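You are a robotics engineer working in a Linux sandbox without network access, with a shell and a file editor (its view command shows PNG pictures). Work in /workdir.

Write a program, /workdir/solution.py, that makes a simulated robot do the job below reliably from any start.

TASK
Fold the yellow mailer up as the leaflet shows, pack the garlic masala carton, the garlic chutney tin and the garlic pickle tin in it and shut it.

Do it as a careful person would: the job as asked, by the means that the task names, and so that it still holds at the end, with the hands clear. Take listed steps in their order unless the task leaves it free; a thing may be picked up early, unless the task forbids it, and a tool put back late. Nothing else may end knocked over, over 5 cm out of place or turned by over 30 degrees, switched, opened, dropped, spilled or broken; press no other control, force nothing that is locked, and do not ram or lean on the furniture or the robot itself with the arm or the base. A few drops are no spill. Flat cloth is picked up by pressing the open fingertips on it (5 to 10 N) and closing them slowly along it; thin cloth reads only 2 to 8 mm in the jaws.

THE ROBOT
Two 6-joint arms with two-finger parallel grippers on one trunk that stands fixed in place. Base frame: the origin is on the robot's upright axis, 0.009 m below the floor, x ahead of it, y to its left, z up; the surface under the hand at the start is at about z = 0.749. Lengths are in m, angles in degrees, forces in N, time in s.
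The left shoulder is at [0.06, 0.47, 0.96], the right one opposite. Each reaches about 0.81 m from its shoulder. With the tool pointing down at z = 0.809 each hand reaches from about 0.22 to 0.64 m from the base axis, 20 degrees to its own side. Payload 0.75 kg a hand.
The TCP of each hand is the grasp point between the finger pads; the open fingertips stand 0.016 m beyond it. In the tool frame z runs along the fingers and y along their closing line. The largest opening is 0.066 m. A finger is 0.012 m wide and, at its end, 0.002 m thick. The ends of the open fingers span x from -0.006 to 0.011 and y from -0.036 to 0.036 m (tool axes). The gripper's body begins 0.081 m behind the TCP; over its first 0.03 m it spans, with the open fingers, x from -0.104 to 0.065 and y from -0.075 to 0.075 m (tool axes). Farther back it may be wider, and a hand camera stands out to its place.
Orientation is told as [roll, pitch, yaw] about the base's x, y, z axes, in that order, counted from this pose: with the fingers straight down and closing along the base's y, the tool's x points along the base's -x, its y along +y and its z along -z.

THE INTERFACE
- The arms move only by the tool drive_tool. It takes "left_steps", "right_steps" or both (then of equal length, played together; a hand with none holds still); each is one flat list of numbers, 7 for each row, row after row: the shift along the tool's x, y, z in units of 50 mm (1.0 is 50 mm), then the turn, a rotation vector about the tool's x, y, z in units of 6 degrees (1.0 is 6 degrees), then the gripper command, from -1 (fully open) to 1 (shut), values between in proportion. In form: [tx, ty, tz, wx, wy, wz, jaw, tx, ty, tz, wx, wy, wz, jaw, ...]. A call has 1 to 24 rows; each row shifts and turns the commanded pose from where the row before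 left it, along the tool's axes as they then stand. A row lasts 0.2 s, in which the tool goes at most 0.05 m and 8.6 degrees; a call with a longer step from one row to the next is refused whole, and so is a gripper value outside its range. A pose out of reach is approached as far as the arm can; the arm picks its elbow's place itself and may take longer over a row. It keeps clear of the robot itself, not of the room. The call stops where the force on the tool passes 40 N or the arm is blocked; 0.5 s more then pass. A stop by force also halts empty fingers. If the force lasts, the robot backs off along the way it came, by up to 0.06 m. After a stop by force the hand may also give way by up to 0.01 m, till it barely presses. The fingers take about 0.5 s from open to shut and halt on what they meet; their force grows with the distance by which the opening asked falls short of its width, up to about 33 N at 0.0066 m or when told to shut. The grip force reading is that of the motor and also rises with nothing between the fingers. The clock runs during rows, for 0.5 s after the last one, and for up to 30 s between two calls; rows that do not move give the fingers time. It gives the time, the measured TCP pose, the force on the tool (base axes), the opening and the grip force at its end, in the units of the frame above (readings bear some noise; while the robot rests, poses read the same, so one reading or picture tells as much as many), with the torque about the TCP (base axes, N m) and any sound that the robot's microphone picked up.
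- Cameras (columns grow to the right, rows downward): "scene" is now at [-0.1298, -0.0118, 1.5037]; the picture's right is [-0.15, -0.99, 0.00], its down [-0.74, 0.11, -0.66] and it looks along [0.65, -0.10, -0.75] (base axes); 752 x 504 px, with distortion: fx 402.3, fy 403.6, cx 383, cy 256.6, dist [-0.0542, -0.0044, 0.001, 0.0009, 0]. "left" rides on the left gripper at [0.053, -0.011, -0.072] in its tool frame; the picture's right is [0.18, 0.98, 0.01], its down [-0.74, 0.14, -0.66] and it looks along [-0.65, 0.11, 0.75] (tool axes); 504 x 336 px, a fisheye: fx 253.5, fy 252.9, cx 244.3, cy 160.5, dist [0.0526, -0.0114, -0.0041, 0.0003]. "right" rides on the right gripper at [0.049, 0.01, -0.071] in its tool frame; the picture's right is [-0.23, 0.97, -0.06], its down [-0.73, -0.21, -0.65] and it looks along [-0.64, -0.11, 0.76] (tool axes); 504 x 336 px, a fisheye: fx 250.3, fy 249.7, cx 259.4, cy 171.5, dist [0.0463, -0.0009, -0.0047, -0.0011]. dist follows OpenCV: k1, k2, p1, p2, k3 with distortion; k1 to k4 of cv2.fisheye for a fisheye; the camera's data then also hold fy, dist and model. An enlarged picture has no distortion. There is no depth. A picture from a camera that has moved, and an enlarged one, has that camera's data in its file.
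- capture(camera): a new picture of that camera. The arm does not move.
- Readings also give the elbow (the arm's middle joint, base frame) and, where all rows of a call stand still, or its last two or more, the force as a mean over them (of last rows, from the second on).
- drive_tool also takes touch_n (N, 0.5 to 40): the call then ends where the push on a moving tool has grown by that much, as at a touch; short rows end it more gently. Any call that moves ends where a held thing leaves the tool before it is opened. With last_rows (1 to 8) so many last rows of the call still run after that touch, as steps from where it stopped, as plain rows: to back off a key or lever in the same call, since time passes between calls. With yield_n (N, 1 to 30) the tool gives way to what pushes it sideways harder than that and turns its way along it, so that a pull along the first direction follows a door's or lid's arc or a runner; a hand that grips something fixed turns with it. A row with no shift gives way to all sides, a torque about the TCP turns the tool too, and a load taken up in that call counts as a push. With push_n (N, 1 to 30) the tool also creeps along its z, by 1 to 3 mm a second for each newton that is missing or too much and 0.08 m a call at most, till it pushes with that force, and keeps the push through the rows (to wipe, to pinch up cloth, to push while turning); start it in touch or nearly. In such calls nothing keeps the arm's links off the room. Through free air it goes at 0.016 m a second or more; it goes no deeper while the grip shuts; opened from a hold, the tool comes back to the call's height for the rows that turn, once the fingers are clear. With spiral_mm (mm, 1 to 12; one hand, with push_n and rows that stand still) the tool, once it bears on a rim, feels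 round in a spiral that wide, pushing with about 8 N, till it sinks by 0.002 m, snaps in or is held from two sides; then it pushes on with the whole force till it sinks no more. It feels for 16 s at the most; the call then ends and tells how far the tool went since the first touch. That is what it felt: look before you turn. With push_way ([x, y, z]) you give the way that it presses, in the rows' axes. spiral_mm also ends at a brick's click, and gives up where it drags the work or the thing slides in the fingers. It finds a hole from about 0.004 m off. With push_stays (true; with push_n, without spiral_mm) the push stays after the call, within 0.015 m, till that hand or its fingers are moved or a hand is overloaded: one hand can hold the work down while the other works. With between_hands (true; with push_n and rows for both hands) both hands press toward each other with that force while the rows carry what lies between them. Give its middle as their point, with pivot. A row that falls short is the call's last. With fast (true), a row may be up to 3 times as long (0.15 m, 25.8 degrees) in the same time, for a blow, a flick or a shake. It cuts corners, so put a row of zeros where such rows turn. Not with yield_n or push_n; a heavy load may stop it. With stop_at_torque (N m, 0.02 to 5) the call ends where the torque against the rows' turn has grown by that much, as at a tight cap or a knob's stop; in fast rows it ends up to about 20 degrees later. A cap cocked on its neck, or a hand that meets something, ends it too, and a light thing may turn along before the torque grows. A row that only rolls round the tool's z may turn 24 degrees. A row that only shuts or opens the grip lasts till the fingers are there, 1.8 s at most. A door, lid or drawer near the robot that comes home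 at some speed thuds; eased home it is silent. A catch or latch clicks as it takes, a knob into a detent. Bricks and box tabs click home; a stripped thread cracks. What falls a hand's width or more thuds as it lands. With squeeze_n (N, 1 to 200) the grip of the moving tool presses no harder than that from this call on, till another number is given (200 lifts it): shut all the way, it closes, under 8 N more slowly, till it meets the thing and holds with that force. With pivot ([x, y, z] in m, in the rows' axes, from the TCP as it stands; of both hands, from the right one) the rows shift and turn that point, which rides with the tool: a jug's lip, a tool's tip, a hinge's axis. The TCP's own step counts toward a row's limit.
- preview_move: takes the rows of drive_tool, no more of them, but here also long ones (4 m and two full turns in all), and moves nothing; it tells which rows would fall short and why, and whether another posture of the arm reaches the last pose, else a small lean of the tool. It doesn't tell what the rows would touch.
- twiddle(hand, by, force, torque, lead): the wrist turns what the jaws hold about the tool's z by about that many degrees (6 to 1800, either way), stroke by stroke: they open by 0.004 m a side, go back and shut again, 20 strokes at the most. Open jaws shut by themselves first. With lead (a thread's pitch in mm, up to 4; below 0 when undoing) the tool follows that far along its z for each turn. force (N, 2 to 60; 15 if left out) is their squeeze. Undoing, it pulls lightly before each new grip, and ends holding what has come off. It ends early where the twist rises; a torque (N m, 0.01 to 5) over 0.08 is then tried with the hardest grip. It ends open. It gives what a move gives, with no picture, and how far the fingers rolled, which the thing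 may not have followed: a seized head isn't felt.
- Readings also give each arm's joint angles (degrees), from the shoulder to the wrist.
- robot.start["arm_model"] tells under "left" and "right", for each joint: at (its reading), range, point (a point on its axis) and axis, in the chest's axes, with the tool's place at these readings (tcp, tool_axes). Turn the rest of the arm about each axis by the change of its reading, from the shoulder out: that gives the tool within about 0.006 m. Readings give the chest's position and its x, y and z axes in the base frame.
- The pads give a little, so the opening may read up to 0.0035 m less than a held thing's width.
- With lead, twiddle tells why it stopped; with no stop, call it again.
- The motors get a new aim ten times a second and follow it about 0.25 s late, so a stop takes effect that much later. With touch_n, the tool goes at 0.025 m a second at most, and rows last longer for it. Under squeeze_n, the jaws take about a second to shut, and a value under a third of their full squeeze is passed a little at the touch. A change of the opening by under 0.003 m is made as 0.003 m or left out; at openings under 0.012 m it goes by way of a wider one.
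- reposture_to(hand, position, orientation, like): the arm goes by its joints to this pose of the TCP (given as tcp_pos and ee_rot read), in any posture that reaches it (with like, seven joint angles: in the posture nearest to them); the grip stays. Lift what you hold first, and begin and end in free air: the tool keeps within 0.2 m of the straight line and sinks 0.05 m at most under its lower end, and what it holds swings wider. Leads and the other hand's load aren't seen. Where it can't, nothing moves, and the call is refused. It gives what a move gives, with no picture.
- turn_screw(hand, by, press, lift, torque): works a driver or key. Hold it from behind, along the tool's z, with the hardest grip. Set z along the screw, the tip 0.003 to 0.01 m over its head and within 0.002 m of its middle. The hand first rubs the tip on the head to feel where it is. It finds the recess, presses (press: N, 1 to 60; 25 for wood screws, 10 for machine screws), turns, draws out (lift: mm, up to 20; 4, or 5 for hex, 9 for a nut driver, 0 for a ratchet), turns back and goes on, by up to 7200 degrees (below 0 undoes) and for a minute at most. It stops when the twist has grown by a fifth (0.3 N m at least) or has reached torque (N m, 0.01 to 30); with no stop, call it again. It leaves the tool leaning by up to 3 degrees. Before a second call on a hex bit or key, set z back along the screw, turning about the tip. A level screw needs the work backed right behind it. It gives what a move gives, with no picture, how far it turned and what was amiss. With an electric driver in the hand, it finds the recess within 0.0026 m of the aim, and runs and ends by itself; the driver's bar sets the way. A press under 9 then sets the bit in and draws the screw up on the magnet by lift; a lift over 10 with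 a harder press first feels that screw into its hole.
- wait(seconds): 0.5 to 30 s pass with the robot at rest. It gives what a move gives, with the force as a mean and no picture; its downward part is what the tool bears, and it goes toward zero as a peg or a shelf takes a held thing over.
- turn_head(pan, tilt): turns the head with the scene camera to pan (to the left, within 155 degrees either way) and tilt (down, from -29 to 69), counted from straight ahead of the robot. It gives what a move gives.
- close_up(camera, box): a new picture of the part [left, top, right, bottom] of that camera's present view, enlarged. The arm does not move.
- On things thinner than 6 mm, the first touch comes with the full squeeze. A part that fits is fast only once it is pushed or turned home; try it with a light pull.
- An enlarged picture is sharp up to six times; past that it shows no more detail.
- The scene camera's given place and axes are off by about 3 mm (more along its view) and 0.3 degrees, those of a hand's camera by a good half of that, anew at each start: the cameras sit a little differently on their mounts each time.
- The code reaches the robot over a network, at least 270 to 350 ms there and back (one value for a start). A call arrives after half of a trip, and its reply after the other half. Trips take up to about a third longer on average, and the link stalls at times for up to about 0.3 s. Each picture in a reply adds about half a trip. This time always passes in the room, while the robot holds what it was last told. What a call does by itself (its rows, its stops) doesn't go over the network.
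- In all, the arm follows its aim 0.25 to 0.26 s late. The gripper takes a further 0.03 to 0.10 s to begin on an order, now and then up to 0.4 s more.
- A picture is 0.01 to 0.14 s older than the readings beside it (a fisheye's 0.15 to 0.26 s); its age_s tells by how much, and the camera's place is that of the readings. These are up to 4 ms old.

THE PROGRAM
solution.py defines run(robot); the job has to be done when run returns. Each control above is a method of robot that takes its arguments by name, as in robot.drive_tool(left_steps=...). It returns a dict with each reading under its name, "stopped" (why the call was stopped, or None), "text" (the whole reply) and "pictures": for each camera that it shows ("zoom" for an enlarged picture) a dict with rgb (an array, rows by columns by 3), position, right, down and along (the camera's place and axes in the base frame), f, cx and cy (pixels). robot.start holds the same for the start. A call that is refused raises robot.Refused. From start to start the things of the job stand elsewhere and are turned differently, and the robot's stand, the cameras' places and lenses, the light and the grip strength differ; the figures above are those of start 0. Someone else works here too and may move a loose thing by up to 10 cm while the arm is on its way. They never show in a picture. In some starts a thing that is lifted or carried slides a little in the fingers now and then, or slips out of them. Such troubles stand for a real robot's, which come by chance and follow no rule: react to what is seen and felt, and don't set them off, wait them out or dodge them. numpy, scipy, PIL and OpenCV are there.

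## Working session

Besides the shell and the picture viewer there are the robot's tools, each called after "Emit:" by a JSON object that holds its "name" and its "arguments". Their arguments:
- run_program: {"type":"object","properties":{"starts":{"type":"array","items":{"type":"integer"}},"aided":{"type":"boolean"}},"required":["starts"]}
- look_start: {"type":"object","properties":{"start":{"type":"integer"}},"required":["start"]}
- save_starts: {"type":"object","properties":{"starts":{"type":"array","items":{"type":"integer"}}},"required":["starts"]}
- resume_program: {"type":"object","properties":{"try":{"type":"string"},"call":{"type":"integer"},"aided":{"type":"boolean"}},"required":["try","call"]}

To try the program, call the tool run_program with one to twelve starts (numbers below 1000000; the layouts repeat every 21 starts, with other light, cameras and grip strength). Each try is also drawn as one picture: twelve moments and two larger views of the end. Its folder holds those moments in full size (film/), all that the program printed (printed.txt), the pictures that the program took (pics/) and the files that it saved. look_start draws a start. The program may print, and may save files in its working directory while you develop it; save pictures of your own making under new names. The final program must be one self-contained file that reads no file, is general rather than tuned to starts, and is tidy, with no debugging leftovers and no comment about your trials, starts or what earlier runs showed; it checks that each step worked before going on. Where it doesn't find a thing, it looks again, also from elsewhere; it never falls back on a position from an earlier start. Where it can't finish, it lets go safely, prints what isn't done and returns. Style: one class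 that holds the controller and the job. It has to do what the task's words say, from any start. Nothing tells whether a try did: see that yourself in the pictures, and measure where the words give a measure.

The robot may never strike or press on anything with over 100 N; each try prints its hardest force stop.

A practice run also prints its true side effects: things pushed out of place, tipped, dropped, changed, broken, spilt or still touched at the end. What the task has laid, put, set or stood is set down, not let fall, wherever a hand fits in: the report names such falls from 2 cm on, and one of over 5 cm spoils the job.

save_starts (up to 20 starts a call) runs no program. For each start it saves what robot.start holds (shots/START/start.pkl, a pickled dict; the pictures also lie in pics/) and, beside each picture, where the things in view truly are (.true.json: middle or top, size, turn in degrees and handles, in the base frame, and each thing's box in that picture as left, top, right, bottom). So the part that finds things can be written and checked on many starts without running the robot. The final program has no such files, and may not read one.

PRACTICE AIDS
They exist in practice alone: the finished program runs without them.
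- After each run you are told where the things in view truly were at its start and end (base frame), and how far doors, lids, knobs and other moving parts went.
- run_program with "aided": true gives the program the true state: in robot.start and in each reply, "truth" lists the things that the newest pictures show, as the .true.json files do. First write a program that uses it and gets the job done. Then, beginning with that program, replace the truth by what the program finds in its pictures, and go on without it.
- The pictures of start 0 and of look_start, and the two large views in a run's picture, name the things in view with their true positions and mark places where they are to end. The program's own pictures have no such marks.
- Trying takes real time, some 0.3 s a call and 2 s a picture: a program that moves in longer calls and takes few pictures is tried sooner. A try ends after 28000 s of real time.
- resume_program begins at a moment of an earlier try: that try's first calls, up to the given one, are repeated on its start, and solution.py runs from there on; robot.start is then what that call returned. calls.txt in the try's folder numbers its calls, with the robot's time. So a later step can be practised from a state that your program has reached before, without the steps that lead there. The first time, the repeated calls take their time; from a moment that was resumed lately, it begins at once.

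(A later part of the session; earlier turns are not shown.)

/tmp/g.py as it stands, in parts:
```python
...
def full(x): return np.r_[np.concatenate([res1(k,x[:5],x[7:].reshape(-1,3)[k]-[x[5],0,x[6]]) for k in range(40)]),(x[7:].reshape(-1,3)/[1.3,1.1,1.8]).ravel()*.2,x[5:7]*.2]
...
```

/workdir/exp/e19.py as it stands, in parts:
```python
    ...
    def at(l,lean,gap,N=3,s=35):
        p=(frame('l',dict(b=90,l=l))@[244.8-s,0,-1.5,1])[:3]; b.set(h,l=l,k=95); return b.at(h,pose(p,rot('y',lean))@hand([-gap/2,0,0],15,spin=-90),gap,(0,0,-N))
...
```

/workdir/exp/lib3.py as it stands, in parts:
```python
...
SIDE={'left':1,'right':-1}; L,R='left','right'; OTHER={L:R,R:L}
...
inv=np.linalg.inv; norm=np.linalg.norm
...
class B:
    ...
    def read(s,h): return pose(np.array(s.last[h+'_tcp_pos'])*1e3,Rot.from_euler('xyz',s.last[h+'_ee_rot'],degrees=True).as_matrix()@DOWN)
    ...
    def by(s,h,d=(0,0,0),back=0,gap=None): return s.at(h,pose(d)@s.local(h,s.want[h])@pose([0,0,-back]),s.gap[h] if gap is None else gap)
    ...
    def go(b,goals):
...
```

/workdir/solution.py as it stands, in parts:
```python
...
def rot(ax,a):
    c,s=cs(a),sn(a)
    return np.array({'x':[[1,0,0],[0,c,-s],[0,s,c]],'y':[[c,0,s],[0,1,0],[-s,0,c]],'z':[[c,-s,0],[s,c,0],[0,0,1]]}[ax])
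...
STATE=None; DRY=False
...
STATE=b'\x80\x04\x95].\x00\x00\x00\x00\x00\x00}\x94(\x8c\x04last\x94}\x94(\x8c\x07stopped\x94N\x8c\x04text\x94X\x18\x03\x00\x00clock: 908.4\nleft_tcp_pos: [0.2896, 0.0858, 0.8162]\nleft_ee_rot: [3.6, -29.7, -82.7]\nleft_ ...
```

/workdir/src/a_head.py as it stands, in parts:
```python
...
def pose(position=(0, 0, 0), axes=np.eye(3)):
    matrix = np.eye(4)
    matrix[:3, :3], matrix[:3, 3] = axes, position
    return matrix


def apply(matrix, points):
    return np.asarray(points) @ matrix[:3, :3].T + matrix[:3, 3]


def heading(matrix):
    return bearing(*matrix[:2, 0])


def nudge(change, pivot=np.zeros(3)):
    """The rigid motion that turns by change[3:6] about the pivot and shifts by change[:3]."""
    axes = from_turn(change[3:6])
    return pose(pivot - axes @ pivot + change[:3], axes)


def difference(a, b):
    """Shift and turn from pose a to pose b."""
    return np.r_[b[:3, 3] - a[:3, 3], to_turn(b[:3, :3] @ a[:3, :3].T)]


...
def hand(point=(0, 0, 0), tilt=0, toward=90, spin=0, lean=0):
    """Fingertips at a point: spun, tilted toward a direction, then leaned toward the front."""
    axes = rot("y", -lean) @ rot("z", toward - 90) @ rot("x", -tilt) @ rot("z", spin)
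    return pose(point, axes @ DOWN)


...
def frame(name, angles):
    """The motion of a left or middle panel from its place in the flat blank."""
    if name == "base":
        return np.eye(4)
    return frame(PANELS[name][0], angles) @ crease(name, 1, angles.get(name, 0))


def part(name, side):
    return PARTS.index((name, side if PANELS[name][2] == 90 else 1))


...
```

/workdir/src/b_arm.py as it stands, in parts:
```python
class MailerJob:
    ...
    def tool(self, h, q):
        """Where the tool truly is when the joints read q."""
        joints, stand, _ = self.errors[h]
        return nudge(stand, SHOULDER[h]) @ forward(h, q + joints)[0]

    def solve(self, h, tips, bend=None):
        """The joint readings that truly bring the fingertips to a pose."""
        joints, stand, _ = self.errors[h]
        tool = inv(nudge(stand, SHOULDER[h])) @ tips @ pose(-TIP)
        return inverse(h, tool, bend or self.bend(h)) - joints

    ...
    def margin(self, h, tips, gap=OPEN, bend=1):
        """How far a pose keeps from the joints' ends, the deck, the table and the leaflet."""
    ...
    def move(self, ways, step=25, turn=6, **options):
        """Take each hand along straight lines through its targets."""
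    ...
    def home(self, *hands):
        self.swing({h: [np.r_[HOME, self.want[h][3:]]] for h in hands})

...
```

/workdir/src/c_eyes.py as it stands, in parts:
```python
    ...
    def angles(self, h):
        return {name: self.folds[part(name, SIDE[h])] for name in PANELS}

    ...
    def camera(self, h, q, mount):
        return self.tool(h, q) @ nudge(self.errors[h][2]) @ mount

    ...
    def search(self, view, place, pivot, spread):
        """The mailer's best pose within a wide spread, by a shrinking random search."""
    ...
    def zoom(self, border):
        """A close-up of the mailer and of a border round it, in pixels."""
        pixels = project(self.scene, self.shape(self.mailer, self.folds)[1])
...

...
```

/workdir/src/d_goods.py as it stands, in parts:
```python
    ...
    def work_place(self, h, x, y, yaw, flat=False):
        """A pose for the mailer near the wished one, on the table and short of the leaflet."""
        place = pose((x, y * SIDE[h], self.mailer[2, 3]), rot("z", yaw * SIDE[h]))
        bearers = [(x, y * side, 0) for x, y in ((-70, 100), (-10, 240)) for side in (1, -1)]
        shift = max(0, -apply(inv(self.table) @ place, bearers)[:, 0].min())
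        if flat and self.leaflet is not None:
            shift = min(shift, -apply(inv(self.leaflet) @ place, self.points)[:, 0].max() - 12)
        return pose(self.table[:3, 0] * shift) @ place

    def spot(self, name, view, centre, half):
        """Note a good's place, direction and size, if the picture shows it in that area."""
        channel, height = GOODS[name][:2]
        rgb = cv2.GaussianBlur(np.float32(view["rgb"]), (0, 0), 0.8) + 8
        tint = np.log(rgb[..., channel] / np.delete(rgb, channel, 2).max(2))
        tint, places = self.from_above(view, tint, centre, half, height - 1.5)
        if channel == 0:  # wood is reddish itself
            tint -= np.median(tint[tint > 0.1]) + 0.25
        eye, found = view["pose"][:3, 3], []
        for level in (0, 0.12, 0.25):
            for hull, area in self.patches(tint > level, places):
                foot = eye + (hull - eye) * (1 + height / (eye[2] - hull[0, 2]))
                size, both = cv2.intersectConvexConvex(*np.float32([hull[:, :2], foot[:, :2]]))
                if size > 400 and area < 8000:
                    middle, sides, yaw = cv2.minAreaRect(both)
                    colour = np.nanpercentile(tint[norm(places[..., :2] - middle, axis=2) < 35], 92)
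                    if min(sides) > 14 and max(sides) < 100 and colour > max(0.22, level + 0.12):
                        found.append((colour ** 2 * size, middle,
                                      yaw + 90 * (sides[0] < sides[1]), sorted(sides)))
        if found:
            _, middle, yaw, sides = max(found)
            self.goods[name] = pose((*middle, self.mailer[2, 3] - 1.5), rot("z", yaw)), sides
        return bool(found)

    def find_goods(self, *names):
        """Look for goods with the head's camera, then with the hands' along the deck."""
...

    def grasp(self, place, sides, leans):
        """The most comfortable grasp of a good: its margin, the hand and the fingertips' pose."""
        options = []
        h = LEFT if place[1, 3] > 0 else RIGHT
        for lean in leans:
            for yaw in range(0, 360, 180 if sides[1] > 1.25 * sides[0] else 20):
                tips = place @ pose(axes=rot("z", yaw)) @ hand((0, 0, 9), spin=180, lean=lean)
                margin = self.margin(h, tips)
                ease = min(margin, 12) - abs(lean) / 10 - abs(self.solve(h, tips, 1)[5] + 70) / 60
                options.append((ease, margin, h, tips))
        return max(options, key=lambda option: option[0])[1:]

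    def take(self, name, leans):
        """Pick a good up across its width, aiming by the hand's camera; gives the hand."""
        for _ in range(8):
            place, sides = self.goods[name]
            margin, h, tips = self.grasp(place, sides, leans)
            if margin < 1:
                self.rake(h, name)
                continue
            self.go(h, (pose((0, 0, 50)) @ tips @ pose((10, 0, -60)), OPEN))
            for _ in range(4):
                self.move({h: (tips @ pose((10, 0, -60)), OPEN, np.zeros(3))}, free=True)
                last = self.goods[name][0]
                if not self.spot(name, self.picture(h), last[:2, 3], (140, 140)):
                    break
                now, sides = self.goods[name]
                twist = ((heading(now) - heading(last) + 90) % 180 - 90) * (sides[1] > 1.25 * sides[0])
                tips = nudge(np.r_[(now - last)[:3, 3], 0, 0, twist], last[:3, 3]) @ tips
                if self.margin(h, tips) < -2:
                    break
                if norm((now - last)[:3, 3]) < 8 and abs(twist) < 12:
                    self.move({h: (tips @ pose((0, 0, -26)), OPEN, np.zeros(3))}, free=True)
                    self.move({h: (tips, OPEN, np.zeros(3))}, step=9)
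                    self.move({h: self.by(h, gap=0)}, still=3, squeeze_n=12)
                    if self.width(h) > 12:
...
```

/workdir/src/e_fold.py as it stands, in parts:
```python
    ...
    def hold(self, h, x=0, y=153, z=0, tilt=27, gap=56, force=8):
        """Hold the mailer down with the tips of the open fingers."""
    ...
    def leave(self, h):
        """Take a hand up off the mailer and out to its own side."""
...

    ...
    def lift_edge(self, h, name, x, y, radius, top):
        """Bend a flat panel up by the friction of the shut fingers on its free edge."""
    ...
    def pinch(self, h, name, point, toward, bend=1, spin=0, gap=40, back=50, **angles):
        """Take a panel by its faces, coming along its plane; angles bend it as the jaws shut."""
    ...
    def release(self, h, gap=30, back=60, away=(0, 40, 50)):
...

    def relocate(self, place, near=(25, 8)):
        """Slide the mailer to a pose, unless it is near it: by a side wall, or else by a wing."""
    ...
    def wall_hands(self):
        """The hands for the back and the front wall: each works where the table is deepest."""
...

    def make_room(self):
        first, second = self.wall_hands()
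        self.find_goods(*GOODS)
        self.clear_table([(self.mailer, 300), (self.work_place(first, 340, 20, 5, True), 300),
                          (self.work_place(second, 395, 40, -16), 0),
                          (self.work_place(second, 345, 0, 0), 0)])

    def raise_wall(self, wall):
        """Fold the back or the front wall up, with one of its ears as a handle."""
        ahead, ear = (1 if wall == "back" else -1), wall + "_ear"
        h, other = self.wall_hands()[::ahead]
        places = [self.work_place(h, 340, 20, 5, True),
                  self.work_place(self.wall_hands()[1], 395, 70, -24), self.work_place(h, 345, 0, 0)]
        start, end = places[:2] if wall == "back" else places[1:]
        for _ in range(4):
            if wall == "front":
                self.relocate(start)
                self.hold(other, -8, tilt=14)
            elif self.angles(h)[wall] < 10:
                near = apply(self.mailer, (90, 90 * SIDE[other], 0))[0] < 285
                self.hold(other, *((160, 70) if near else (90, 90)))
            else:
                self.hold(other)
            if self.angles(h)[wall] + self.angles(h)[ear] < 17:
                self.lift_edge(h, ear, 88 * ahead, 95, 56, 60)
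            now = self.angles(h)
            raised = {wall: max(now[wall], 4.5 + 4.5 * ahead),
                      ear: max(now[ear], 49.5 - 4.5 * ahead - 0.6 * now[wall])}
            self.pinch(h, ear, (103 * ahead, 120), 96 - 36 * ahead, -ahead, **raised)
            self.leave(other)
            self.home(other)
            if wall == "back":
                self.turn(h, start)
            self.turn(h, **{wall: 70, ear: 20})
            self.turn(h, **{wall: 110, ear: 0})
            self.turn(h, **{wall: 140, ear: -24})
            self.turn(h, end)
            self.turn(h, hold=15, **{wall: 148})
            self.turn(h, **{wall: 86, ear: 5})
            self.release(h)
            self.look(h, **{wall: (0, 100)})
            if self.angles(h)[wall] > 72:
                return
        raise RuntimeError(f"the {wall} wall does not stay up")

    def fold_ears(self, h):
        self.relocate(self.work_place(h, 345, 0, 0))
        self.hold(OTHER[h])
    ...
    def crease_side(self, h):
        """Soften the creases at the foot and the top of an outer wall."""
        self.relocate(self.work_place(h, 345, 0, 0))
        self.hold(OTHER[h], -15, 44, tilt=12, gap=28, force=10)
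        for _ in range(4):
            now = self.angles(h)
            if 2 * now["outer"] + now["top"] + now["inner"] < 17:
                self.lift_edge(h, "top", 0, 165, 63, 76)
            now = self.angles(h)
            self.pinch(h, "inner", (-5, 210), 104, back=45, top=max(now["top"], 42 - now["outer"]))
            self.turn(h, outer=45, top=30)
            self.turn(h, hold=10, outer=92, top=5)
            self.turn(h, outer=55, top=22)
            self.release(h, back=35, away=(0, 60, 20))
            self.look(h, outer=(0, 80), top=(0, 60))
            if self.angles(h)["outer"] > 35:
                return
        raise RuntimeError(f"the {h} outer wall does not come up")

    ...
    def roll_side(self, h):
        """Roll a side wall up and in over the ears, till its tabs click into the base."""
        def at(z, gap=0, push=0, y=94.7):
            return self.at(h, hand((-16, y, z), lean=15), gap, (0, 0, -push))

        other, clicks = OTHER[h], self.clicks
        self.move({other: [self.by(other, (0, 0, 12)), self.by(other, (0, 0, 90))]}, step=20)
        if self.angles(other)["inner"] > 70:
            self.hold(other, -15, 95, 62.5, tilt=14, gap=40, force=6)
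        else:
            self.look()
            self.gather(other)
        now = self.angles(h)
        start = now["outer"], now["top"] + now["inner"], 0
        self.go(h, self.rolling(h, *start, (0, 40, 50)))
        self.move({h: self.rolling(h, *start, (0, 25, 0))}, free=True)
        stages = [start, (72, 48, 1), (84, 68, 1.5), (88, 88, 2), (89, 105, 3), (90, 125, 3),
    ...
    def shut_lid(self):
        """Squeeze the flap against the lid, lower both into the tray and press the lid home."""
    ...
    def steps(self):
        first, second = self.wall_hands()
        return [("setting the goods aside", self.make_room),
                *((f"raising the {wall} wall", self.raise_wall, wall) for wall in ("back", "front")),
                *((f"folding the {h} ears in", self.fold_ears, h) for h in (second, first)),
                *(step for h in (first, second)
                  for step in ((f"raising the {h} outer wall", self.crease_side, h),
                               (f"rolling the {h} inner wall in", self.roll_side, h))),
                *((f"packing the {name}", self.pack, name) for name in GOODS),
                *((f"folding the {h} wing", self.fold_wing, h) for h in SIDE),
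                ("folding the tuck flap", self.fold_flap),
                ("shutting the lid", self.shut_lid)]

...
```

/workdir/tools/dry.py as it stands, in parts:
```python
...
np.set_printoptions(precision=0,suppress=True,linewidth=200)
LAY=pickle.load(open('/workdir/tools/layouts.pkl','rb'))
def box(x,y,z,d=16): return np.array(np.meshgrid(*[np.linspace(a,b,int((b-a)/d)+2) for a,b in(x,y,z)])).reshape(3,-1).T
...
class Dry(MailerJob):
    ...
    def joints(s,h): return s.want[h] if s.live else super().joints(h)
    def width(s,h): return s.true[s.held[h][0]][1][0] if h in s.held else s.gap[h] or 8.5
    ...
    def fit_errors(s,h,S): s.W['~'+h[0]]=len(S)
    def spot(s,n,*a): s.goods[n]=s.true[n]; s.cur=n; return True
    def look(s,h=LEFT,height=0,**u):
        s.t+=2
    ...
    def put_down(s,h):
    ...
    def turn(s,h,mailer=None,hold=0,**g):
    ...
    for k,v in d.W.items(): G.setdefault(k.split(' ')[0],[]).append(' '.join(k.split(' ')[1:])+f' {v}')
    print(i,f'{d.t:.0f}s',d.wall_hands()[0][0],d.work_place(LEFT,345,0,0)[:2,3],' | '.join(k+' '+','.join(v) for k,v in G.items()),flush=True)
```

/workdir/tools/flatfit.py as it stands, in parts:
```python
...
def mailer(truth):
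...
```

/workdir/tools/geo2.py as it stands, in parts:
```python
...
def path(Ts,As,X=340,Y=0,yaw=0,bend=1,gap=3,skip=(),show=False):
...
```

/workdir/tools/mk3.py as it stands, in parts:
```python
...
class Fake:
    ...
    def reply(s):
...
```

```bash
cd /workdir && export OMP_NUM_THREADS=1 && cat > tools/ed.py <<'E'
import re
def sub(f,a,b,n=1):
    p=f'/workdir/src/{f}.py' if '/' not in f else f; s=open(p).read(); assert s.count(a)>=1 and (n==0 or s.count(a)==n),(f,a,s.count(a)); open(p,'w').write(s.replace(a,b))
def meth(f,name,new):
    """replace a method (up to the next def/decorator/section)"""
    p=f'/workdir/src/{f}.py'; s=open(p).read(); m=re.search(rf'^    def {name}\(.*?(?=^    def |^    @|^    # ---|^def |\Z)',s,re.S|re.M); assert m,name
    open(p,'w').write(s[:m.start()]+(new.strip('\n')+'\n\n' if new.strip() else '')+s[m.end():])
E
cat > /tmp/p.py <<'E'
import sys; sys.path.insert(0,'/workdir/tools'); from ed import *
meth('e_fold','wall_hands','''
    def wall_hand(self, wall):
        """The back wall is for the hand that reaches it best, the front wall needs deep table."""
        if wall == "front":
            return LEFT if heading(self.table) > 0 else RIGHT
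        return max(SIDE, key=self.ear_reach)

    def ear_reach(self, h):
        tips = frame("back_ear", {"back": 9, "back_ear": 45}) @ hand((103, 120, 0), 90, 60)
        q = self.solve(h, self.at(h, tips)[0], -1)
        return min(*(q - JOINT_RANGE[0]), *(JOINT_RANGE[1] - q))
''')
meth('e_fold','make_room','''
    def make_room(self):
        back, front = self.wall_hand("back"), self.wall_hand("front")
        flat, middle = self.work_place(back, 340, 20, 5, True), self.work_place(front, 345, 0, 0)
        beside = sorted((-155 * SIDE[back], 250 * SIDE[back]))
        self.find_goods(*GOODS)
        self.clear_table([(self.mailer, 270, *beside), (flat, 280, *beside), (flat, 65, -235, 235),
                          (self.work_place(front, 395, 70, -24), 65, -235, 235),
                          (middle, 100, -235, 235), (middle, 30, -325, 325)])
''')
meth('e_fold','raise_wall','''
    def raise_wall(self, wall):
        """Fold the back or the front wall up, with one of its ears as a handle."""
        ahead, ear, h = (1 if wall == "back" else -1), wall + "_ear", self.wall_hand(wall)
        places = [self.work_place(h, 340, 20, 5, True),
                  self.work_place(self.wall_hand("front"), 395, 70, -24),
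                  self.work_place(h, 345, 0, 0)]
        start, end = places[:2] if wall == "back" else places[1:]
        for _ in range(4):
            if wall == "front":
                self.relocate(start)
                self.hold(OTHER[h], -8, tilt=14)
            elif self.angles(h)[wall] < 10:
                near = apply(self.mailer, (90, -90 * SIDE[h], 0))[0] < 285
                self.hold(OTHER[h], *((160, 70) if near else (90, 90)), tilt=18)
            else:
                self.hold(OTHER[h])
            if self.angles(h)[wall] + self.angles(h)[ear] < 17:
                self.lift_edge(h, ear, 88 * ahead, 95, 56, 60)
            now, far = self.angles(h), wall == "back" and self.ear_reach(h) < 1
            raised = {wall: max(now[wall], 4.5 + 4.5 * ahead),
                      ear: max(now[ear], 49.5 - 4.5 * ahead - 0.6 * now[wall])}
            self.pinch(h, ear, (103 * ahead, 120),
                       *((115, 1) if far else (96 - 36 * ahead, -ahead)), **raised)
            self.leave(OTHER[h])
            self.home(OTHER[h])
            if wall == "back":
                self.turn(h, start)
            if not far:
                self.turn(h, **{wall: 70, ear: 20})
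                self.turn(h, **{wall: 110, ear: 0})
                self.turn(h, **{wall: 140, ear: -24})
                self.turn(h, end)
                self.turn(h, hold=15, **{wall: 148})
                self.turn(h, **{wall: 86, ear: 5})
            self.release(h)
            self.look(h, **{wall: (0, 100)})
            if self.angles(h)[wall] > 72:
                return
        raise RuntimeError(f"the {wall} wall does not stay up")
''')
sub('e_fold','''        first, second = self.wall_hands()
        return [''','''        second = self.wall_hand("front")
        first = OTHER[second]
        return [''')
meth('d_goods','clear_table','''
    def clear_table(self, areas):
        """Set the goods aside that lie in these areas: (pose, length, right edge, left edge)."""
        def room(points):
            local = [(*apply(inv(place), points).T, *sizes) for place, *sizes in areas]
            return np.min([np.max([x - length, right - y, y - left], 0)
                           for x, y, _, length, right, left in local], 0)

        def handy(place, name):
            return self.grasp(place, self.goods[name][1], GOODS[name][3:])[0] > 4

        grid = np.array([(x, y, self.mailer[2, 3] - 1.5)
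                         for x in range(280, 660, 15) for y in range(-540, 541, 15)])
        x, y, _ = apply(inv(self.table), grid).T
        grid = grid[(x > 45) & (abs(y) < 490) & (room(grid) > 42)]
        if self.leaflet is not None:
            x, y, _ = apply(inv(self.leaflet), grid).T
            grid = grid[(x < -110) | (abs(y) > 330)]
        for name in [*GOODS] * 3:
            place = self.goods[name][0]
            if room(place[:3, 3]) > 25 and handy(place, name):
                continue
            h = self.take(name, (0, -15, -30, -45, 20))
            place, grip = self.goods[name][0], self.tips(h)
            here = place[:3, 3]
            others = [good[0][:3, 3] for other, good in self.goods.items() if other != name]
            free = grid[norm(grid[:, None] - others, axis=2).min(1) > 95]
            motions = (nudge(np.r_[point - here, 0, 0, twist], here)
                       for point in free[np.argsort(norm(free - here, axis=1))]
                       for twist in (0, 35, -35, 70, -70))
            motion = next((motion for motion in motions if self.margin(h, motion @ grip) > 5
                           and handy(motion @ place, name)), np.eye(4))
            self.move({h: [(pose((0, 0, 36)) @ tips, 0, np.zeros(3))
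                           for tips in (grip, motion @ grip)]}, step=18, free=True)
            if self.width(h) > 12:
                self.move({h: self.by(h, (0, 0, -37))}, step=8)
                self.put_down(h)
            self.move({h: self.by(h, (0, 0, 60))})
            self.home(h)
            self.find_goods(name)
''')
E
python /tmp/p.py; cat > tools/dryall.sh <<'E'
export OMP_NUM_THREADS=1; cd /workdir
python tools/dry.py "range(10)" > /tmp/d0.txt & python tools/dry.py "range(10,20)" > /tmp/d1.txt; wait
cat /tmp/d0.txt /tmp/d1.txt | sed -E 's/ \| (fold_ears.turn|crease_side.turn|roll_side|roll_side.leave) hands [0-9]*//g; s/ \| shut_lid(.cup)? r j3 11//g; s/~[lr]  8 \| //g; s/\] 0/]/g; s/\. +/ /g' | cut -c1-400
E
bash tools/dryall.sh; python tools/t2.py
```

```text
0 -9 ([765, -186], -19) |p s[ 2  2 -6 -5] |c s[ -8  -5 -20  -9] l[ 0  1 -3 -1] |m s[ 2  2  1 -2 -1] l[1 4 7 4 1] r[ 1  4  1  1 -1]
1 5 ([703, -223], 7) |p s[10  0 -6 -3] r[ 5  4 -4 -2] |c s[4 4 0 1] l[ 1  1 -6 -3] |m s[6 0 3 4 1] r[5 2 2 2 0]
2 5 ([659, 36], 14) |p s[-2  3 -3 -2] |c s[ 1 -1 -6 -5] l[-2  1 -3 -2] r[ 1  0 -2  0] |m s[ 1 -1  1  2  0] l[-2  4 -1 -1  0] r[ 1 -2  2  3  0]
3 -3 ([647, -75], -15) |p s[-1  4 -7 -6] r[-2  4 -6 -3] |c s[-2  2 -8 -8] l[  1   5 -11 -10] r[-2  3 -5 -3] |m s[-5  0  2  1 -1] l[-7  2  3  2  1]
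4 9 ([649, 181], 1) |p s[6 0 2 5] l[ 15   4 -19   3] r[ 5 -2  1  4] |c s[ 6 -1 -7  3] r[ 8  0 -1  0] |m s[ 8  0  5  0 -1] r[ 8  2  2  1 -1]
5 -31 ([670, -235], -37) |p s[ 8 -4 -7 -3] |c l[  8  -5 -10  -2] |m s[ 7 -4 -2  0  1]
6 13 ([630, 281], 20) |p s[ 6 -5 -4 -2] l[ 4  1 -5 -4] r[ 4 -1 -3 -2] |c s[ 0 -3 -4 -2] l[-1 -3 -3  1] |m s[ 7 -1  6  6  2] l[0 2 5 0 1] r[3 1 3 4 1]
7 19 ([707, 5], 18) |p s[ 0  2 -2 -2] l[-2  0  0  1] |c s[ 3 -2 -4 -2] l[ 1  2 -2  0] r[ 0  1 -1 -1] |m s[ 3 -4  2  0 -1] r[2 0 2 3 0]
8 37 False |p s[-1  0 -8 -5] l[  0  -8 -18  -4] |c s[ 1  2 -9 -5] r[  2   7 -11  -3] |m r[-2  3  0 -1  1]
9 17 ([628, 342], 8) |p s[ 7  0 -2 -1] l[ 4  0 -2  1] |c s[ 1 -2 -4 -3] l[  2  12 -27  -4] r[ 0  1 -5 -1] |m s[ 1 -3  5  8  0] l[-1  0  5  5  0] r[-1  0  4  4  0]
10 7 ([629, 227], 7) |p s[ 4 -1 -3 -3] l[ 1  1 -3 -2] r[ 1  2 -1  0] |c s[ 2  2 -6 -2] l[-1  4 -8 -7] r[ 0  2 -4 -3] |m s[3 2 3 4 0] l[2 1 4 3 0]
11 9 ([693, 46], -5) |p s[ 3 10 -2  1] r[ 0 10 -1  0] |c s[ 4  9 -3 -1] r[ 3  9 -2 -1] |m s[3 9 6 5 0] l[2 8 1 3 0]
12 5 ([645, -133], -8) |p s[ 2  4 -8 -6] r[ 0  5 -3 -2] |c s[ 2  7 -4 -3] l[-2  3 -2 -2] |m s[2 4 4 7 5] r[-1  0 -5  3  5]
13 17 False |p s[-5  4 -4 -2] r[ 0  3 -2  1] |c s[ 0  5 -3  5] r[ 3  2 -1  2] |m s[-3  3  3  3  0] l[-4  2  3  0  0] r[-10 -26 -13 -21 -62]
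14 3 ([646, -47], 8) |p s[-2  3 -3  0] r[-3  4 -2 -1] |c s[ 15   2 -38 -14] |m s[-2  3  3  0  1] l[-1  1  2  3  1]
15 1 ([692, -4], -2) |p s[-7 -1 -4 -1] r[-6  3 -3 -1] |c s[-7  2  0  2] l[-8  2 -2 -2] |m s[-6  2  4  4  0] r[  6  19  -3 -27 -89]
16 13 ([643, 96], 8) |p s[ -5  -1 -17  -4] r[-1  4 -2 -1] |c s[-2  4 -5 -4] l[-4 10 -5 -3] r[-3  6 -3 -2] |m s[-1  7  5  4  1] l[-3  5  3  3  0]
17 15 ([612, -99], -6) |p s[-1  4 -7 -4] l[-1  5 -2 -1] r[-1  4 -2 -2] |c s[-2  3 -4 -1] r[ 0  5 -1  1] |m s[-3  1  1  3 -1]
18 13 ([723, 49], -45) |p s[ 2  8 -6 -3] l[-1  7 -1  0] |c s[ 0  7 -5 -5] r[-1  7 -4 -2] |m s[1 8 6 7 0] r[-1  8  3  3  0]
19 -1 ([782, 110], -47) |p s[ 2 -6 -5 -2] l[ 3 -2 -4 -3] r[ 2 -2 -3 -2] |c s[ 4 -4 -3 -3] l[-14  -5 -32 -10] r[ 0  0 -2 -2] |m s[3 0 3 6 3] l[ 4 -8 -5  6  0]Traceback (most recent call last):
  File "/workdir/tools/dry.py", line 74, in <module>
    print(i,f'{d.t:.0f}s',d.wall_hands()[0][0],d.work_place(LEFT,345,0,0)[:2,3],' | '.join(k+' '+','.join(v) for k,v in G.items()),flush=True)
                          ^^^^^^^^^^^^
AttributeError: 'Dry' object has no attribute 'wall_hands'. Did you mean: 'wall_hand'?
Traceback (most recent call last):
  File "/workdir/tools/dry.py", line 74, in <module>
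    print(i,f'{d.t:.0f}s',d.wall_hands()[0][0],d.work_place(LEFT,345,0,0)[:2,3],' | '.join(k+' '+','.join(v) for k,v in G.items()),flush=True)
                          ^^^^^^^^^^^^
AttributeError: 'Dry' object has no attribute 'wall_hands'. Did you mean: 'wall_hand'?
numpy/_core/fromnumeric.py:3860: RuntimeWarning: Mean of empty slice.
  return _methods._mean(a, axis=axis, dtype=dtype,
numpy/_core/_methods.py:144: RuntimeWarning: invalid value encountered in divide
  ret = ret.dtype.type(ret / rcount)
```

```bash
cd /workdir && export OMP_NUM_THREADS=1 && sed -i "s/d.wall_hands()\[0\]\[0\]/d.wall_hand('front')[0]/" tools/dry.py && bash tools/dryall.sh; grep -n -A14 "^class Counted\|def sync\|^def run\|^NAMES\|^TRUTH" exp/lib3.py | cut -c1-240 | head -80; ls runs/049*/ runs/049*/pics | head -40; head -5 runs/049*/calls.txt | cut -c1-200
```

```text
0 1315s r [357 -2.] c->[595 210.] | m->[ 415 -435.] | raise_wall.hold l j2 -9,l j3 11 | raise_wall.leave l j2 -8,l j3 11,l j2 3 | pack.take.go l j3 11,l j2 3 | pack.take l j3 19,l j2 2
1 1349s l [345 0.] p->[ 520 -330.] | c->[505 330.] | raise_wall.pinch.go r roll 6 | raise_wall.turn l d405 chut -4 | fold_ears.turn l j2 3,hands 20,r j2 3
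2 1322s l [345 0.] c->[ 520 -165.] | raise_wall.release l leaflet 7 | fold_ears.turn l j2 3,hands 20,r j2 3
3 1337s r [345 0.] c->[ 400 -375.] | m->[340 375.] | raise_wall.pinch.go l roll 4 | raise_wall.pinch l roll 5 | raise_wall.turn r d405 pick -3
4 1347s l [345 0.] c->[ 565 -165.] | m->[ 490 -225.] | raise_wall.hold r j2 -8,r j3 15 | raise_wall.leave r j2 -8,r j3 11
5 1327s r [364 -12.] p->[ 280 -450.] | c->[595 225.] | raise_wall.hold l j2 -6 | raise_wall.pinch r rail masa 4 | raise_wall.leave l j2 -5,l j3 11 | raise_wall.turn r leaflet -2 | raise_wall.release r leaflet -56 | raise_wall.lift_edge.go r leaflet -37,l j2 -6,l j5 1 | shut_lid.cup r j3 12
6 1342s l [345 0.] m->[ 610 -165.] | raise_wall.release l leaflet -11 | pack.take.go r roll 6 | pack.take r roll 6 | pack r roll 6
7 1293s l [345 0.] ~r  8
8 1338s l [367 16.] p->[385 390.] | RAKE masala carton 0 | make_room.clear_table.take r roll -5,r sing 0 | m->[ 580 -180.] | raise_wall.turn l leaflet -12 | raise_wall.release l leaflet -69 | raise_wall.lift_edge.go l leaflet -47,r j2 -12,r j3 11,r j5 -4
9 1332s l [352 2.] c->[ 430 -285.] | m->[ 505 -165.] | raise_wall.hold.go r j3 11,r j2 2 | raise_wall.hold r j2 -9,r j3 11 | raise_wall.leave r j2 -9,r j3 11,r j2 2
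10 1349s l [345 0.] p->[ 490 -255.] | m->[400 375.] | fold_ears.turn l j2 3,hands 20,r j2 3
11 1361s l [345 0.] p->[ 655 -285.] | m->[325 405.] | raise_wall.hold.go r j3 11,r j2 1 | raise_wall.hold r j2 -10,r j3 11 | raise_wall.leave r j2 -9,r j3 11 | raise_wall.pinch l rail masa 4 | fold_ears.turn l j2 3,hands 20,r j2 3
12 1382s l [345 0.] p->[ 445 -375.] | c->[370 390.] | make_room.clear_table r roll -5 | m->[ 520 -450.]
13 1356s l [345 0.] c->[ 610 -285.] | m->[385 420.] | raise_wall.turn l leaflet -36 | raise_wall.release l leaflet -61 | raise_wall.lift_edge.go l leaflet -37
14 1346s l [345 0.] p->[ 430 -315.] | c->[ 280 -375.] | fold_ears.turn l j2 3,hands 20,r j2 3
15 1326s l [345 0.] p->[ 370 -375.] | raise_wall.pinch.go r roll 6 | raise_wall.turn r rail masa 5
16 1346s l [345 0.] c->[ 490 -180.] | m->[355 405.]
17 1334s l [345 0.] m->[505 330.] | raise_wall.turn l d405 masa -4 | fold_ears.turn l j2 3,hands 20,r j2 3
18 1347s l [345 0.] p->[325 405.] | raise_wall.release l leaflet 1
19 1350s r [345 0.] p->[ 460 -345.] | c->[ 580 -345.] | raise_wall.pinch.go r roll 6 | raise_wall.turn r d405 pick -3
37:NAMES={'back wall':'b','front wall':'f','lid':'l','tuck flap':'k','back ear':'be','front ear':'fe','lid wing':'w','outer wall':'o','wall top':'t','inner wall':'i'}
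38:class Counted:
39-    def __init__(s,r,n): s.r=r; s.n=n; s.start=r.start; s.Refused=r.Refused
40-    def __getattr__(s,k):
41-        def f(**kw):
42-            o=getattr(s.r,k)(**kw); s.n+=1; return o
43-        return f
44-STATE=None; DRY=False
45-OFF={R:[0,2,-1.8],L:[0,0,1.0]}
46-class B:
47-    def __init__(s,robot):
48-        s.r=Counted(robot,0); s.last=robot.start; s.done=[]; s.ang={h:dict.fromkeys(HINGE,0.) for h in SIDE}
49-        s.__dict__.update(pickle.loads(STATE)); s.r.n=s.n
50-    def mark(s,name):
51-        s.done.append(name); s.n=s.r.n; d={k:v for k,v in s.__dict__.items() if k!='r'}; d['last']={k:v for k,v in s.last.items() if k not in('pictures','arm_model')}
52-        pickle.dump(d,open(f'state_{name}.pkl','wb')); print('MARK',name,s.n)
--
130:    def sync(b):
131-        r=b.r.capture(camera='scene'); b.T={t['name']:t for t in r['truth']}; o=b.note(r)
132-        if o: print('sync',' '.join(o.split()))
133-        t=b.T.get('yellow mailer')
134-        if t: b.M=pose([*np.array(t['centre'][:2])*1e3,741.3],rot('z',t['yaw']+90))
135-    def set(b,h,/,**A):
136-        for k,v in A.items():
137-            for g in (SIDE if k in 'bflk' else [h]): b.ang[g][k]=v
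138-    # ---- primitives
139-    def go(b,goals):
140-        for h,(tg,bend) in goals.items():
141-            q=b.solve(h,tg[0],bend); q0=b.want[h]; arm=[8,12,98]; g=tg[1]
142-            if bend!=b.bend(h):
143-                m=(q[5]+q0[5])/2; b.swing({h:[(np.r_[arm,q0[3:]],g),(np.r_[arm,0,-25*bend,m],g)]})
144-                b.want[h]=k=np.r_[arm,0,25*bend,m]; T=fk(h,k)
--
186:def run(robot):
187-    b=B(robot)
188-    try:
189-        for f in STEPS:
190-            if f.__name__ not in b.done: f(b); b.mark(f.__name__)
191-    except SystemExit: pass
192-def spot(h,x,y,yaw): return pose([x,y*SIDE[h],741.3],rot('z',yaw*SIDE[h]))
runs/049_start3/:
calls.txt
film
film.png
pics
printed.txt
solution.py
state_flap.pkl
state_press.pkl
state_shut.pkl
state_vee.pkl

runs/049_start3/pics:
475_scene.json
475_scene.png
477_scene.json
477_scene.png
484_scene.json
484_scene.png
493_zoom.json
493_zoom.png
499_scene.json
499_scene.png
505_zoom.json
505_zoom.png
507_zoom.json
507_zoom.png
509_zoom.json
509_zoom.png
511_zoom.json
511_zoom.png
513_zoom.json
513_zoom.png
518_scene.json
518_scene.png
520_zoom.json
520_zoom.png
522_zoom.json
522_zoom.png
524_zoom.json
1 0.2 s capture
2 2.5 s drive_tool
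3 4.0 s drive_tool
4 5.7 s drive_tool
5 8.6 s drive_tool
```

```bash
cd /workdir && export OMP_NUM_THREADS=1 && cat > /tmp/p.py <<'E'
import sys; sys.path.insert(0,'/workdir/tools'); from ed import *
meth('e_fold','wall_hand','')
sub('e_fold','''        back, front = self.wall_hand("back"), self.wall_hand("front")
''','''        front, back = sorted(SIDE, key=self.ear_reach)
''')
sub('e_fold','''def raise_wall(self, wall):''','''def raise_wall(self, h, wall):''')
sub('e_fold','''        ahead, ear, h = (1 if wall == "back" else -1), wall + "_ear", self.wall_hand(wall)
''','''        ahead, ear = (1 if wall == "back" else -1), wall + "_ear"
''')
sub('e_fold','''self.work_place(self.wall_hand("front"), 395, 70, -24),
                  self''','''self.work_place(OTHER[h] if wall == "back" else h, 395, 70, -24),
                  self''')
sub('e_fold','''                self.hold(OTHER[h], -8, tilt=14)
            elif self.angles(h)[wall] < 10:
                near = apply(self.mailer, (90, -90 * SIDE[h], 0))[0] < 285
                self.hold(OTHER[h], *((160, 70) if near else (90, 90)), tilt=18)
            else:
                self.hold(OTHER[h])
''','''            spots = [(90, 90), (160, 70)] if self.angles(h)["back"] < 10 else []
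            self.hold(OTHER[h], [*spots, (10 * ahead, 153), (10 * ahead, 195)], (14, 27, 36))
''')
sub('e_fold','''        second = self.wall_hand("front")
        first = OTHER[second]
''','''        second, first = sorted(SIDE, key=self.ear_reach)
''')
sub('e_fold','''                *((f"raising the {wall} wall", self.raise_wall, wall) for wall in ("back", "front")),
''','''                ("raising the back wall", self.raise_wall, first, "back"),
                ("raising the front wall", self.raise_wall, second, "front"),
''')
meth('e_fold','hold','''
    def hold(self, h, spots, tilts, z=0, gap=56, force=8):
        """Hold the mailer down with the open fingers' tips, at the first spot within reach."""
        def at(choice, height, out=0, push=0):
            x, y, tilt = choice
            tips = hand((x - out / 10, y + out, z + height), tilt, spin=-90)
            return self.at(h, tips, gap, (0, 0, -push))

        for _ in range(5):
            best = max(((*spot, tilt) for spot in spots for tilt in tilts),
                       key=lambda choice: min(self.margin(h, at(choice, 10)[0], gap), 4))
            self.go(h, at(best, 125 - z, 200 - best[1]))
            if self.look():
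                self.move({h: [at(best, 100 - z, 8), at(best, 25)]}, free=True)
                self.move({h: at(best, 11)}, free=True)
                self.move({h: [at(best, 4), at(best, 4, 0, force)]}, step=3)
                if self.look():
                    return
                self.leave(h)
        raise RuntimeError("the mailer does not stay under the hand")
''')
sub('e_fold','''        self.hold(OTHER[h])
''','''        self.hold(OTHER[h], [(0, 153)], [27])
''')
sub('e_fold','self.hold(OTHER[h], -15, 44, tilt=12, gap=28, force=10)','self.hold(OTHER[h], [(-15, 44)], [12], gap=28, force=10)')
sub('e_fold','self.hold(other, -15, 95, 62.5, tilt=14, gap=40, force=6)','self.hold(other, [(-15, 95)], [14], 62.5, gap=40, force=6)')
sub('e_fold','''(self.work_place(front, 395, 70, -24), 65, -235, 235),''','''(self.work_place(front, 395, 70, -24), 65,
                           *sorted((-235 * SIDE[front], 290 * SIDE[front]))),''')
sub('d_goods','tint -= np.median(tint[tint > 0.1]) + 0.25','tint -= np.median(np.r_[tint[tint > 0.1], np.zeros(tint.size // 12)]) + 0.25')
E
python /tmp/p.py; sed -i "s/d.wall_hand('front')\[0\],//" tools/dry.py;  bash tools/dryall.sh
```

```text
0 1305s [357 -2.] c->[595 210.] | m->[ 415 -435.] | fold_ears.turn l j2 3,hands 20 | pack.take.go l j3 11,l j2 3 | pack.take l j3 19,l j2 2
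1 1351s [345 0.] p->[ 520 -330.] | c->[565 180.] | raise_wall.pinch.go r roll 6 | fold_ears.turn l j2 3,hands 20,r j2 3
2 1349s [345 0.] c->[ 565 -180.] | m->[ 610 -270.] | fold_ears.turn r j2 3,hands 20,l j2 3
3 1360s [345 0.] p->[ 505 -390.] | c->[ 400 -435.] | m->[340 375.] | raise_wall.pinch.go l roll 4 | raise_wall.pinch l roll 5
4 1359s [345 0.] c->[ 565 -165.] | m->[ 610 -270.]
5 1292s [364 -12.] c->[595 225.] | raise_wall.pinch r rail masa 4 | fold_ears.turn l j2 -6,l j5 1,hands 20 | shut_lid.cup r j3 12
6 1363s [345 0.] p->[ 595 -240.] | m->[ 655 -315.]
7 1352s [345 0.] c->[ 565 -165.] | m->[ 610 -285.] | pack.take.go r j3 18
8 1334s [367 16.] p->[385 390.] | RAKE masala carton 0 | make_room.clear_table.take r roll -5,r sing 0 | m->[ 580 -180.] | fold_ears.turn r j2 -12,r j3 11,r j5 -4,hands 20
9 1335s [352 2.] c->[ 565 -180.] | m->[ 610 -270.] | fold_ears.turn r j2 2,hands 20
10 1317s [345 0.] p->[ 535 -375.] | fold_ears.turn r j2 3,hands 20,l j2 3
11 1356s [345 0.] p->[ 655 -285.] | m->[310 375.] | fold_ears.turn r j2 3,hands 20,l j2 3
12 1387s [345 0.] p->[ 445 -375.] | c->[490 405.] | make_room.clear_table r roll -5 | m->[ 520 -450.]
13 1353s [345 0.] c->[ 610 -285.] | m->[385 420.]
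14 1347s [345 0.] p->[ 430 -420.] | c->[ 535 -375.] | fold_ears.turn r j2 3,hands 20,l j2 3
15 1349s [345 0.] p->[ 370 -375.] | c->[565 360.] | raise_wall.pinch.go r roll 6 | raise_wall.turn r rail masa 5
16 1376s [345 0.] p->[ 595 -255.] | c->[ 565 -360.] | m->[355 405.]
17 1373s [345 0.] p->[ 430 -420.] | c->[ 340 -465.] | m->[505 330.] | fold_ears.turn r j2 3,hands 20,l j2 3
18 1342s [345 0.] p->[295 375.]
19 1341s [345 0.] p->[ 430 -330.] | c->[ 580 -345.] | raise_wall.pinch.go r roll 6
```

```bash
cd /workdir && export OMP_NUM_THREADS=1 && cat > /tmp/p.py <<'E'
import sys; sys.path.insert(0,'/workdir/tools'); from ed import *
sub('e_fold',', 345, 0, 0)',', 340, 0, 0)',0)
sub('d_goods','((-70, 100), (-10, 240))','((-60, 100), (-25, 165))')
sub('d_goods','''    def grasp(self, place, sides, leans):''','''    def grasp(self, place, oblong, leans):''')
sub('d_goods','180 if sides[1] > 1.25 * sides[0] else 20','180 if oblong else 20')
sub('d_goods','''            self.goods[name] = pose((*middle, self.mailer[2, 3] - 1.5), rot("z", yaw)), sides''',
'''            oblong = "carton" in name or sides[1] > 1.7 * sides[0]
            self.goods[name] = pose((*middle, self.mailer[2, 3] - 1.5), rot("z", yaw)), oblong''')
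sub('d_goods','''            place, sides = self.goods[name]
            margin, h, tips = self.grasp(place, sides, leans)''','''            margin, h, tips = self.grasp(*self.goods[name], leans)''')
sub('d_goods','now, sides = self.goods[name]','now, oblong = self.goods[name]')
sub('d_goods','* (sides[1] > 1.25 * sides[0])','* oblong')
sub('/workdir/tools/dry.py',"s.goods[n]=s.true[n]; s.cur","s.goods[n]=s.true[n][0],'cart' in n; s.cur")
E
python /tmp/p.py; cat > tools/debug.py <<'E'


# ======================= debug layer =======================
import pickle, time, traceback, sys, zlib, base64
np.set_printoptions(precision=1, suppress=True, linewidth=220)
TN={'back wall':'back','front wall':'front','lid':'lid','tuck flap':'flap','back ear':'back_ear','front ear':'front_ear','lid wing':'wing','outer wall':'outer','wall top':'top','inner wall':'inner'}
SH=['_','b','f','l','k','Lw','Rw','Lbe','Rbe','Lfe','Rfe','Lo','Ro','Lt','Rt','Li','Ri']
LOG=open('log.txt','w',buffering=1)
class Counted:
    def __init__(s,r,n): s.r=r; s.n=n; s.start=r.start; s.Refused=r.Refused; s.last=r.start; s.t=0
    def __getattr__(s,k):
        def f(**kw):
            s.last=o=getattr(s.r,k)(**kw); s.n+=1; s.t=o.get('clock',s.t)
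            if o.get('stopped') or o.get('heard') or any(w in o['text'] for w in('out of reach','held thing')):
                print(f'{s.n}   !!',where(),o.get('stopped'),o.get('heard'),'' if o.get('heard') else o['text'].split('\n')[0][:150],file=LOG)
            return o
        return f
def where():
    f=sys._getframe(1); o=[]
    while f:
        if f.f_code.co_qualname.startswith('MailerJob.') and f.f_code.co_name not in('run','move','play','send','swing','zoom','picture'): o.append(f'{f.f_code.co_name}:{f.f_lineno-f.f_code.co_firstlineno}')
        f=f.f_back
    return '.'.join(o[::-1])
def truth_of(T):
    F=np.full(len(PARTS),np.nan); M=None; G={}
    for t in T or []:
        n=t['name']
        if n=='yellow mailer': M=np.r_[np.array(t['centre'])*1e3,(t['yaw']+270)%360-180,t.get('tilt',0)]
        elif n.startswith('garlic'): G[n[7:]]=np.r_[np.array(t['centre'])*1e3,t['yaw'],t.get('tilt',0)]
        elif n.startswith('yellow mailer') and 'now' in t: F[part(TN[n[14:].replace('left ','').replace('right ','')],-1 if 'right' in n else 1)]=t['now']
    return M,F,G
class Debug(MailerJob):
    def log(s,*a): print(s.robot.n,f'{s.robot.t:.0f}s',*a,file=LOG)
    def state(s):
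        d={k:v for k,v in s.__dict__.items() if k not in('robot','map','points','outward','owner','cut')}; d['n']=s.robot.n
        d['reply']={k:v for k,v in s.reply.items() if k not in('pictures','arm_model','truth')}
        if s.scene: d['scene']={k:v for k,v in s.scene.items() if k not in('rgb','yellow')}
        return d
    def picture(s,camera,box=None):
        v=super().picture(camera,box)
        with open('views.pkl','ab') as f: pickle.dump(dict(state=s.state(),cam=camera if box is None else 'zoom',where=where(),view={k:x for k,x in v.items() if k not in('rgb','yellow')},truth=s.robot.last.get('truth')),f)
        return v
    def align(s,*a):
        o=super().align(*a); s.met=o[2]; return o
    def versus(s):
        M,F,G=truth_of(s.robot.last.get('truth')); est=np.r_[s.mailer[:3,3],heading(s.mailer)]
        return f'M{est}'+(f' err{est-M[:4]}'+(f' TILT{M[4]}' if M[4]>1 else '') if M is not None else '')+' '+' '.join(f'{n}{a:.0f}'+('' if np.isnan(b) or abs(a-b)<1.5 else f'({b:.0f}{"!!"*int(abs(a-b)>6)})') for n,a,b in zip(SH,s.folds,F) if abs(a)>2.5 or abs(b)>2.5)
    def look(s,h=LEFT,height=0,**u):
        s.args=(h,height,u)
        try: o=super().look(h,height,**u)
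        except RuntimeError:
            s.log('LOOK FAILED',where(),f'met{s.met:.2f}',s.versus())
            if not CHEAT or height: raise
            o=True
        else: s.log('look',where(),o,f'met{s.met:.2f}',s.versus())
        if CHEAT:
            M,F,G=truth_of(s.robot.last.get('truth')); bad=abs(s.folds-F)>6; s.folds[bad]=F[bad]
            if M is not None and norm(M[:2]-s.mailer[:2,3])>18: s.mailer=pose([*M[:2],s.mailer[2,3]],rot('z',M[3])); s.log('CHEAT pose')
        return o
    def spot(s,name,*a):
        o=super().spot(name,*a); G=truth_of(s.robot.last.get('truth'))[2].get(name)
        s.log('spot',where(),name,o and (np.r_[s.goods[name][0][:2,3],heading(s.goods[name][0])],*s.goods[name][1:]),'true',G); return o
    def sighting(s,h,*a):
        o=super().sighting(h,*a); s.log('sight',h,f'met{s.met:.2f}',o and difference(s.camera(h,o['joints'],np.eye(4)),o['tool'])); return o
    def calibrate(s,h): super().calibrate(h); s.log('errors',h,s.errors[h].ravel())
    def pinch(s,h,name,*a,**k):
        o=super().pinch(h,name,*a,**k); s.log('pinch',h,name,o,f'{s.width(h):.1f}'); return o
    def play(s,plan,**k):
        o=super().play(plan,**k); w=where()
        if any(t in w for t in TRACE):
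            if SNAP: s.zoom(30)
            s.log('   >',w,*[f'{h[0]} w{s.width(h):.1f} off{(apply(s.tool(h,s.joints(h)),TIP)-s.tips(h)[:3,3])@s.mailer[:3,:3]}' for h in plan[0]],s.versus() if SNAP else '')
        return o
    def survey(s):
        if STATE:
            s.__dict__.update(pickle.loads(zlib.decompress(base64.b64decode(STATE)))); s.robot.n=s.n; s.scene['yellow']=np.zeros((504,752))
        else:
            s.done=0; s.order=None; super().survey(); s.log('table',heading(s.table),s.table[:3,3],'leaflet',s.leaflet is not None and (s.leaflet[:2,3],heading(s.leaflet))); s.mark()
    def mark(s): pickle.dump(s.state(),open(f'state_{s.done}.pkl','wb')); s.log('MARK',s.done)
    def steps(s):
        s.order=s.order or [(n,f.__name__,*a) for n,f,*a in super().steps()]
        def do(n,f,*a): s.log('STEP',n); getattr(s,f)(*a); s.done+=1; s.mark()
        return [(str(k+1),do,*st) for k,st in enumerate(s.order) if s.done<=k<UNTIL]
def run(robot):
    try: Debug(Counted(robot,0)).run()
    except Exception: traceback.print_exc(file=LOG); print(traceback.format_exc()[-500:])
E
cat > tools/build.py <<'E'
"""build.py [final] | [cheat] [snap] [trace=a,b] [until=N] [from=RUN:MARK]"""
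import sys,glob,pickle,zlib,base64
A=dict((a.split('=')+[1])[:2] for a in sys.argv[1:])
s=''.join(open(f).read().rstrip('\n')+'\n\n' for f in sorted(glob.glob('/workdir/src/?_*.py'))).rstrip('\n')+'\n'
if 'final' not in A:
    st=None
    if 'from' in A:
        r,m=A['from'].split(':'); f=glob.glob(f'/workdir/runs/{r}*/state_{m}.pkl'); assert len(f)==1,f; b=open(f[0],'rb').read(); st=base64.b64encode(zlib.compress(b)); print('resume',f[0].split('/')[-2],'call',pickle.loads(b)['n'])
    s+=f"\nCHEAT={'cheat' in A}; SNAP={'snap' in A}; TRACE={A['trace'].split(',') if 'trace' in A else []}; UNTIL={A.get('until',99)}; STATE={st}\n"+open('/workdir/tools/debug.py').read()
compile(s,'s','exec'); open('/workdir/solution.py','w').write(s)
E
python tools/build.py cheat trace=take,pack,roll_side,put_down; bash tools/dryall.sh | grep raise\\\|fold\\\|crease\\\|roll_ | cut -c1-250
```

```text
1 1352s [345 0.] p->[ 520 -330.] | c->[565 180.] | raise_wall.pinch.go r roll 6
3 1361s [345 0.] p->[ 505 -390.] | c->[ 400 -435.] | m->[340 375.] | raise_wall.pinch.go l roll 4 | raise_wall.pinch l roll 5
5 1316s [345 0.] c->[595 225.] | raise_wall.pinch r rail masa 4
14 1348s [345 0.] p->[ 430 -420.] | c->[ 535 -375.] | crease_side.turn l sing 12,hands 21,r sing 12
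15 1348s [345 0.] p->[ 370 -375.] | c->[565 360.] | raise_wall.pinch.go r roll 6 | raise_wall.turn r rail masa 5
17 1374s [345 0.] p->[ 430 -420.] | c->[ 340 -465.] | m->[505 330.] | crease_side.turn l sing 12,hands 21,r sing 12
19 1343s [345 0.] p->[ 430 -330.] | c->[ 580 -345.] | raise_wall.pinch.go r roll 6
```

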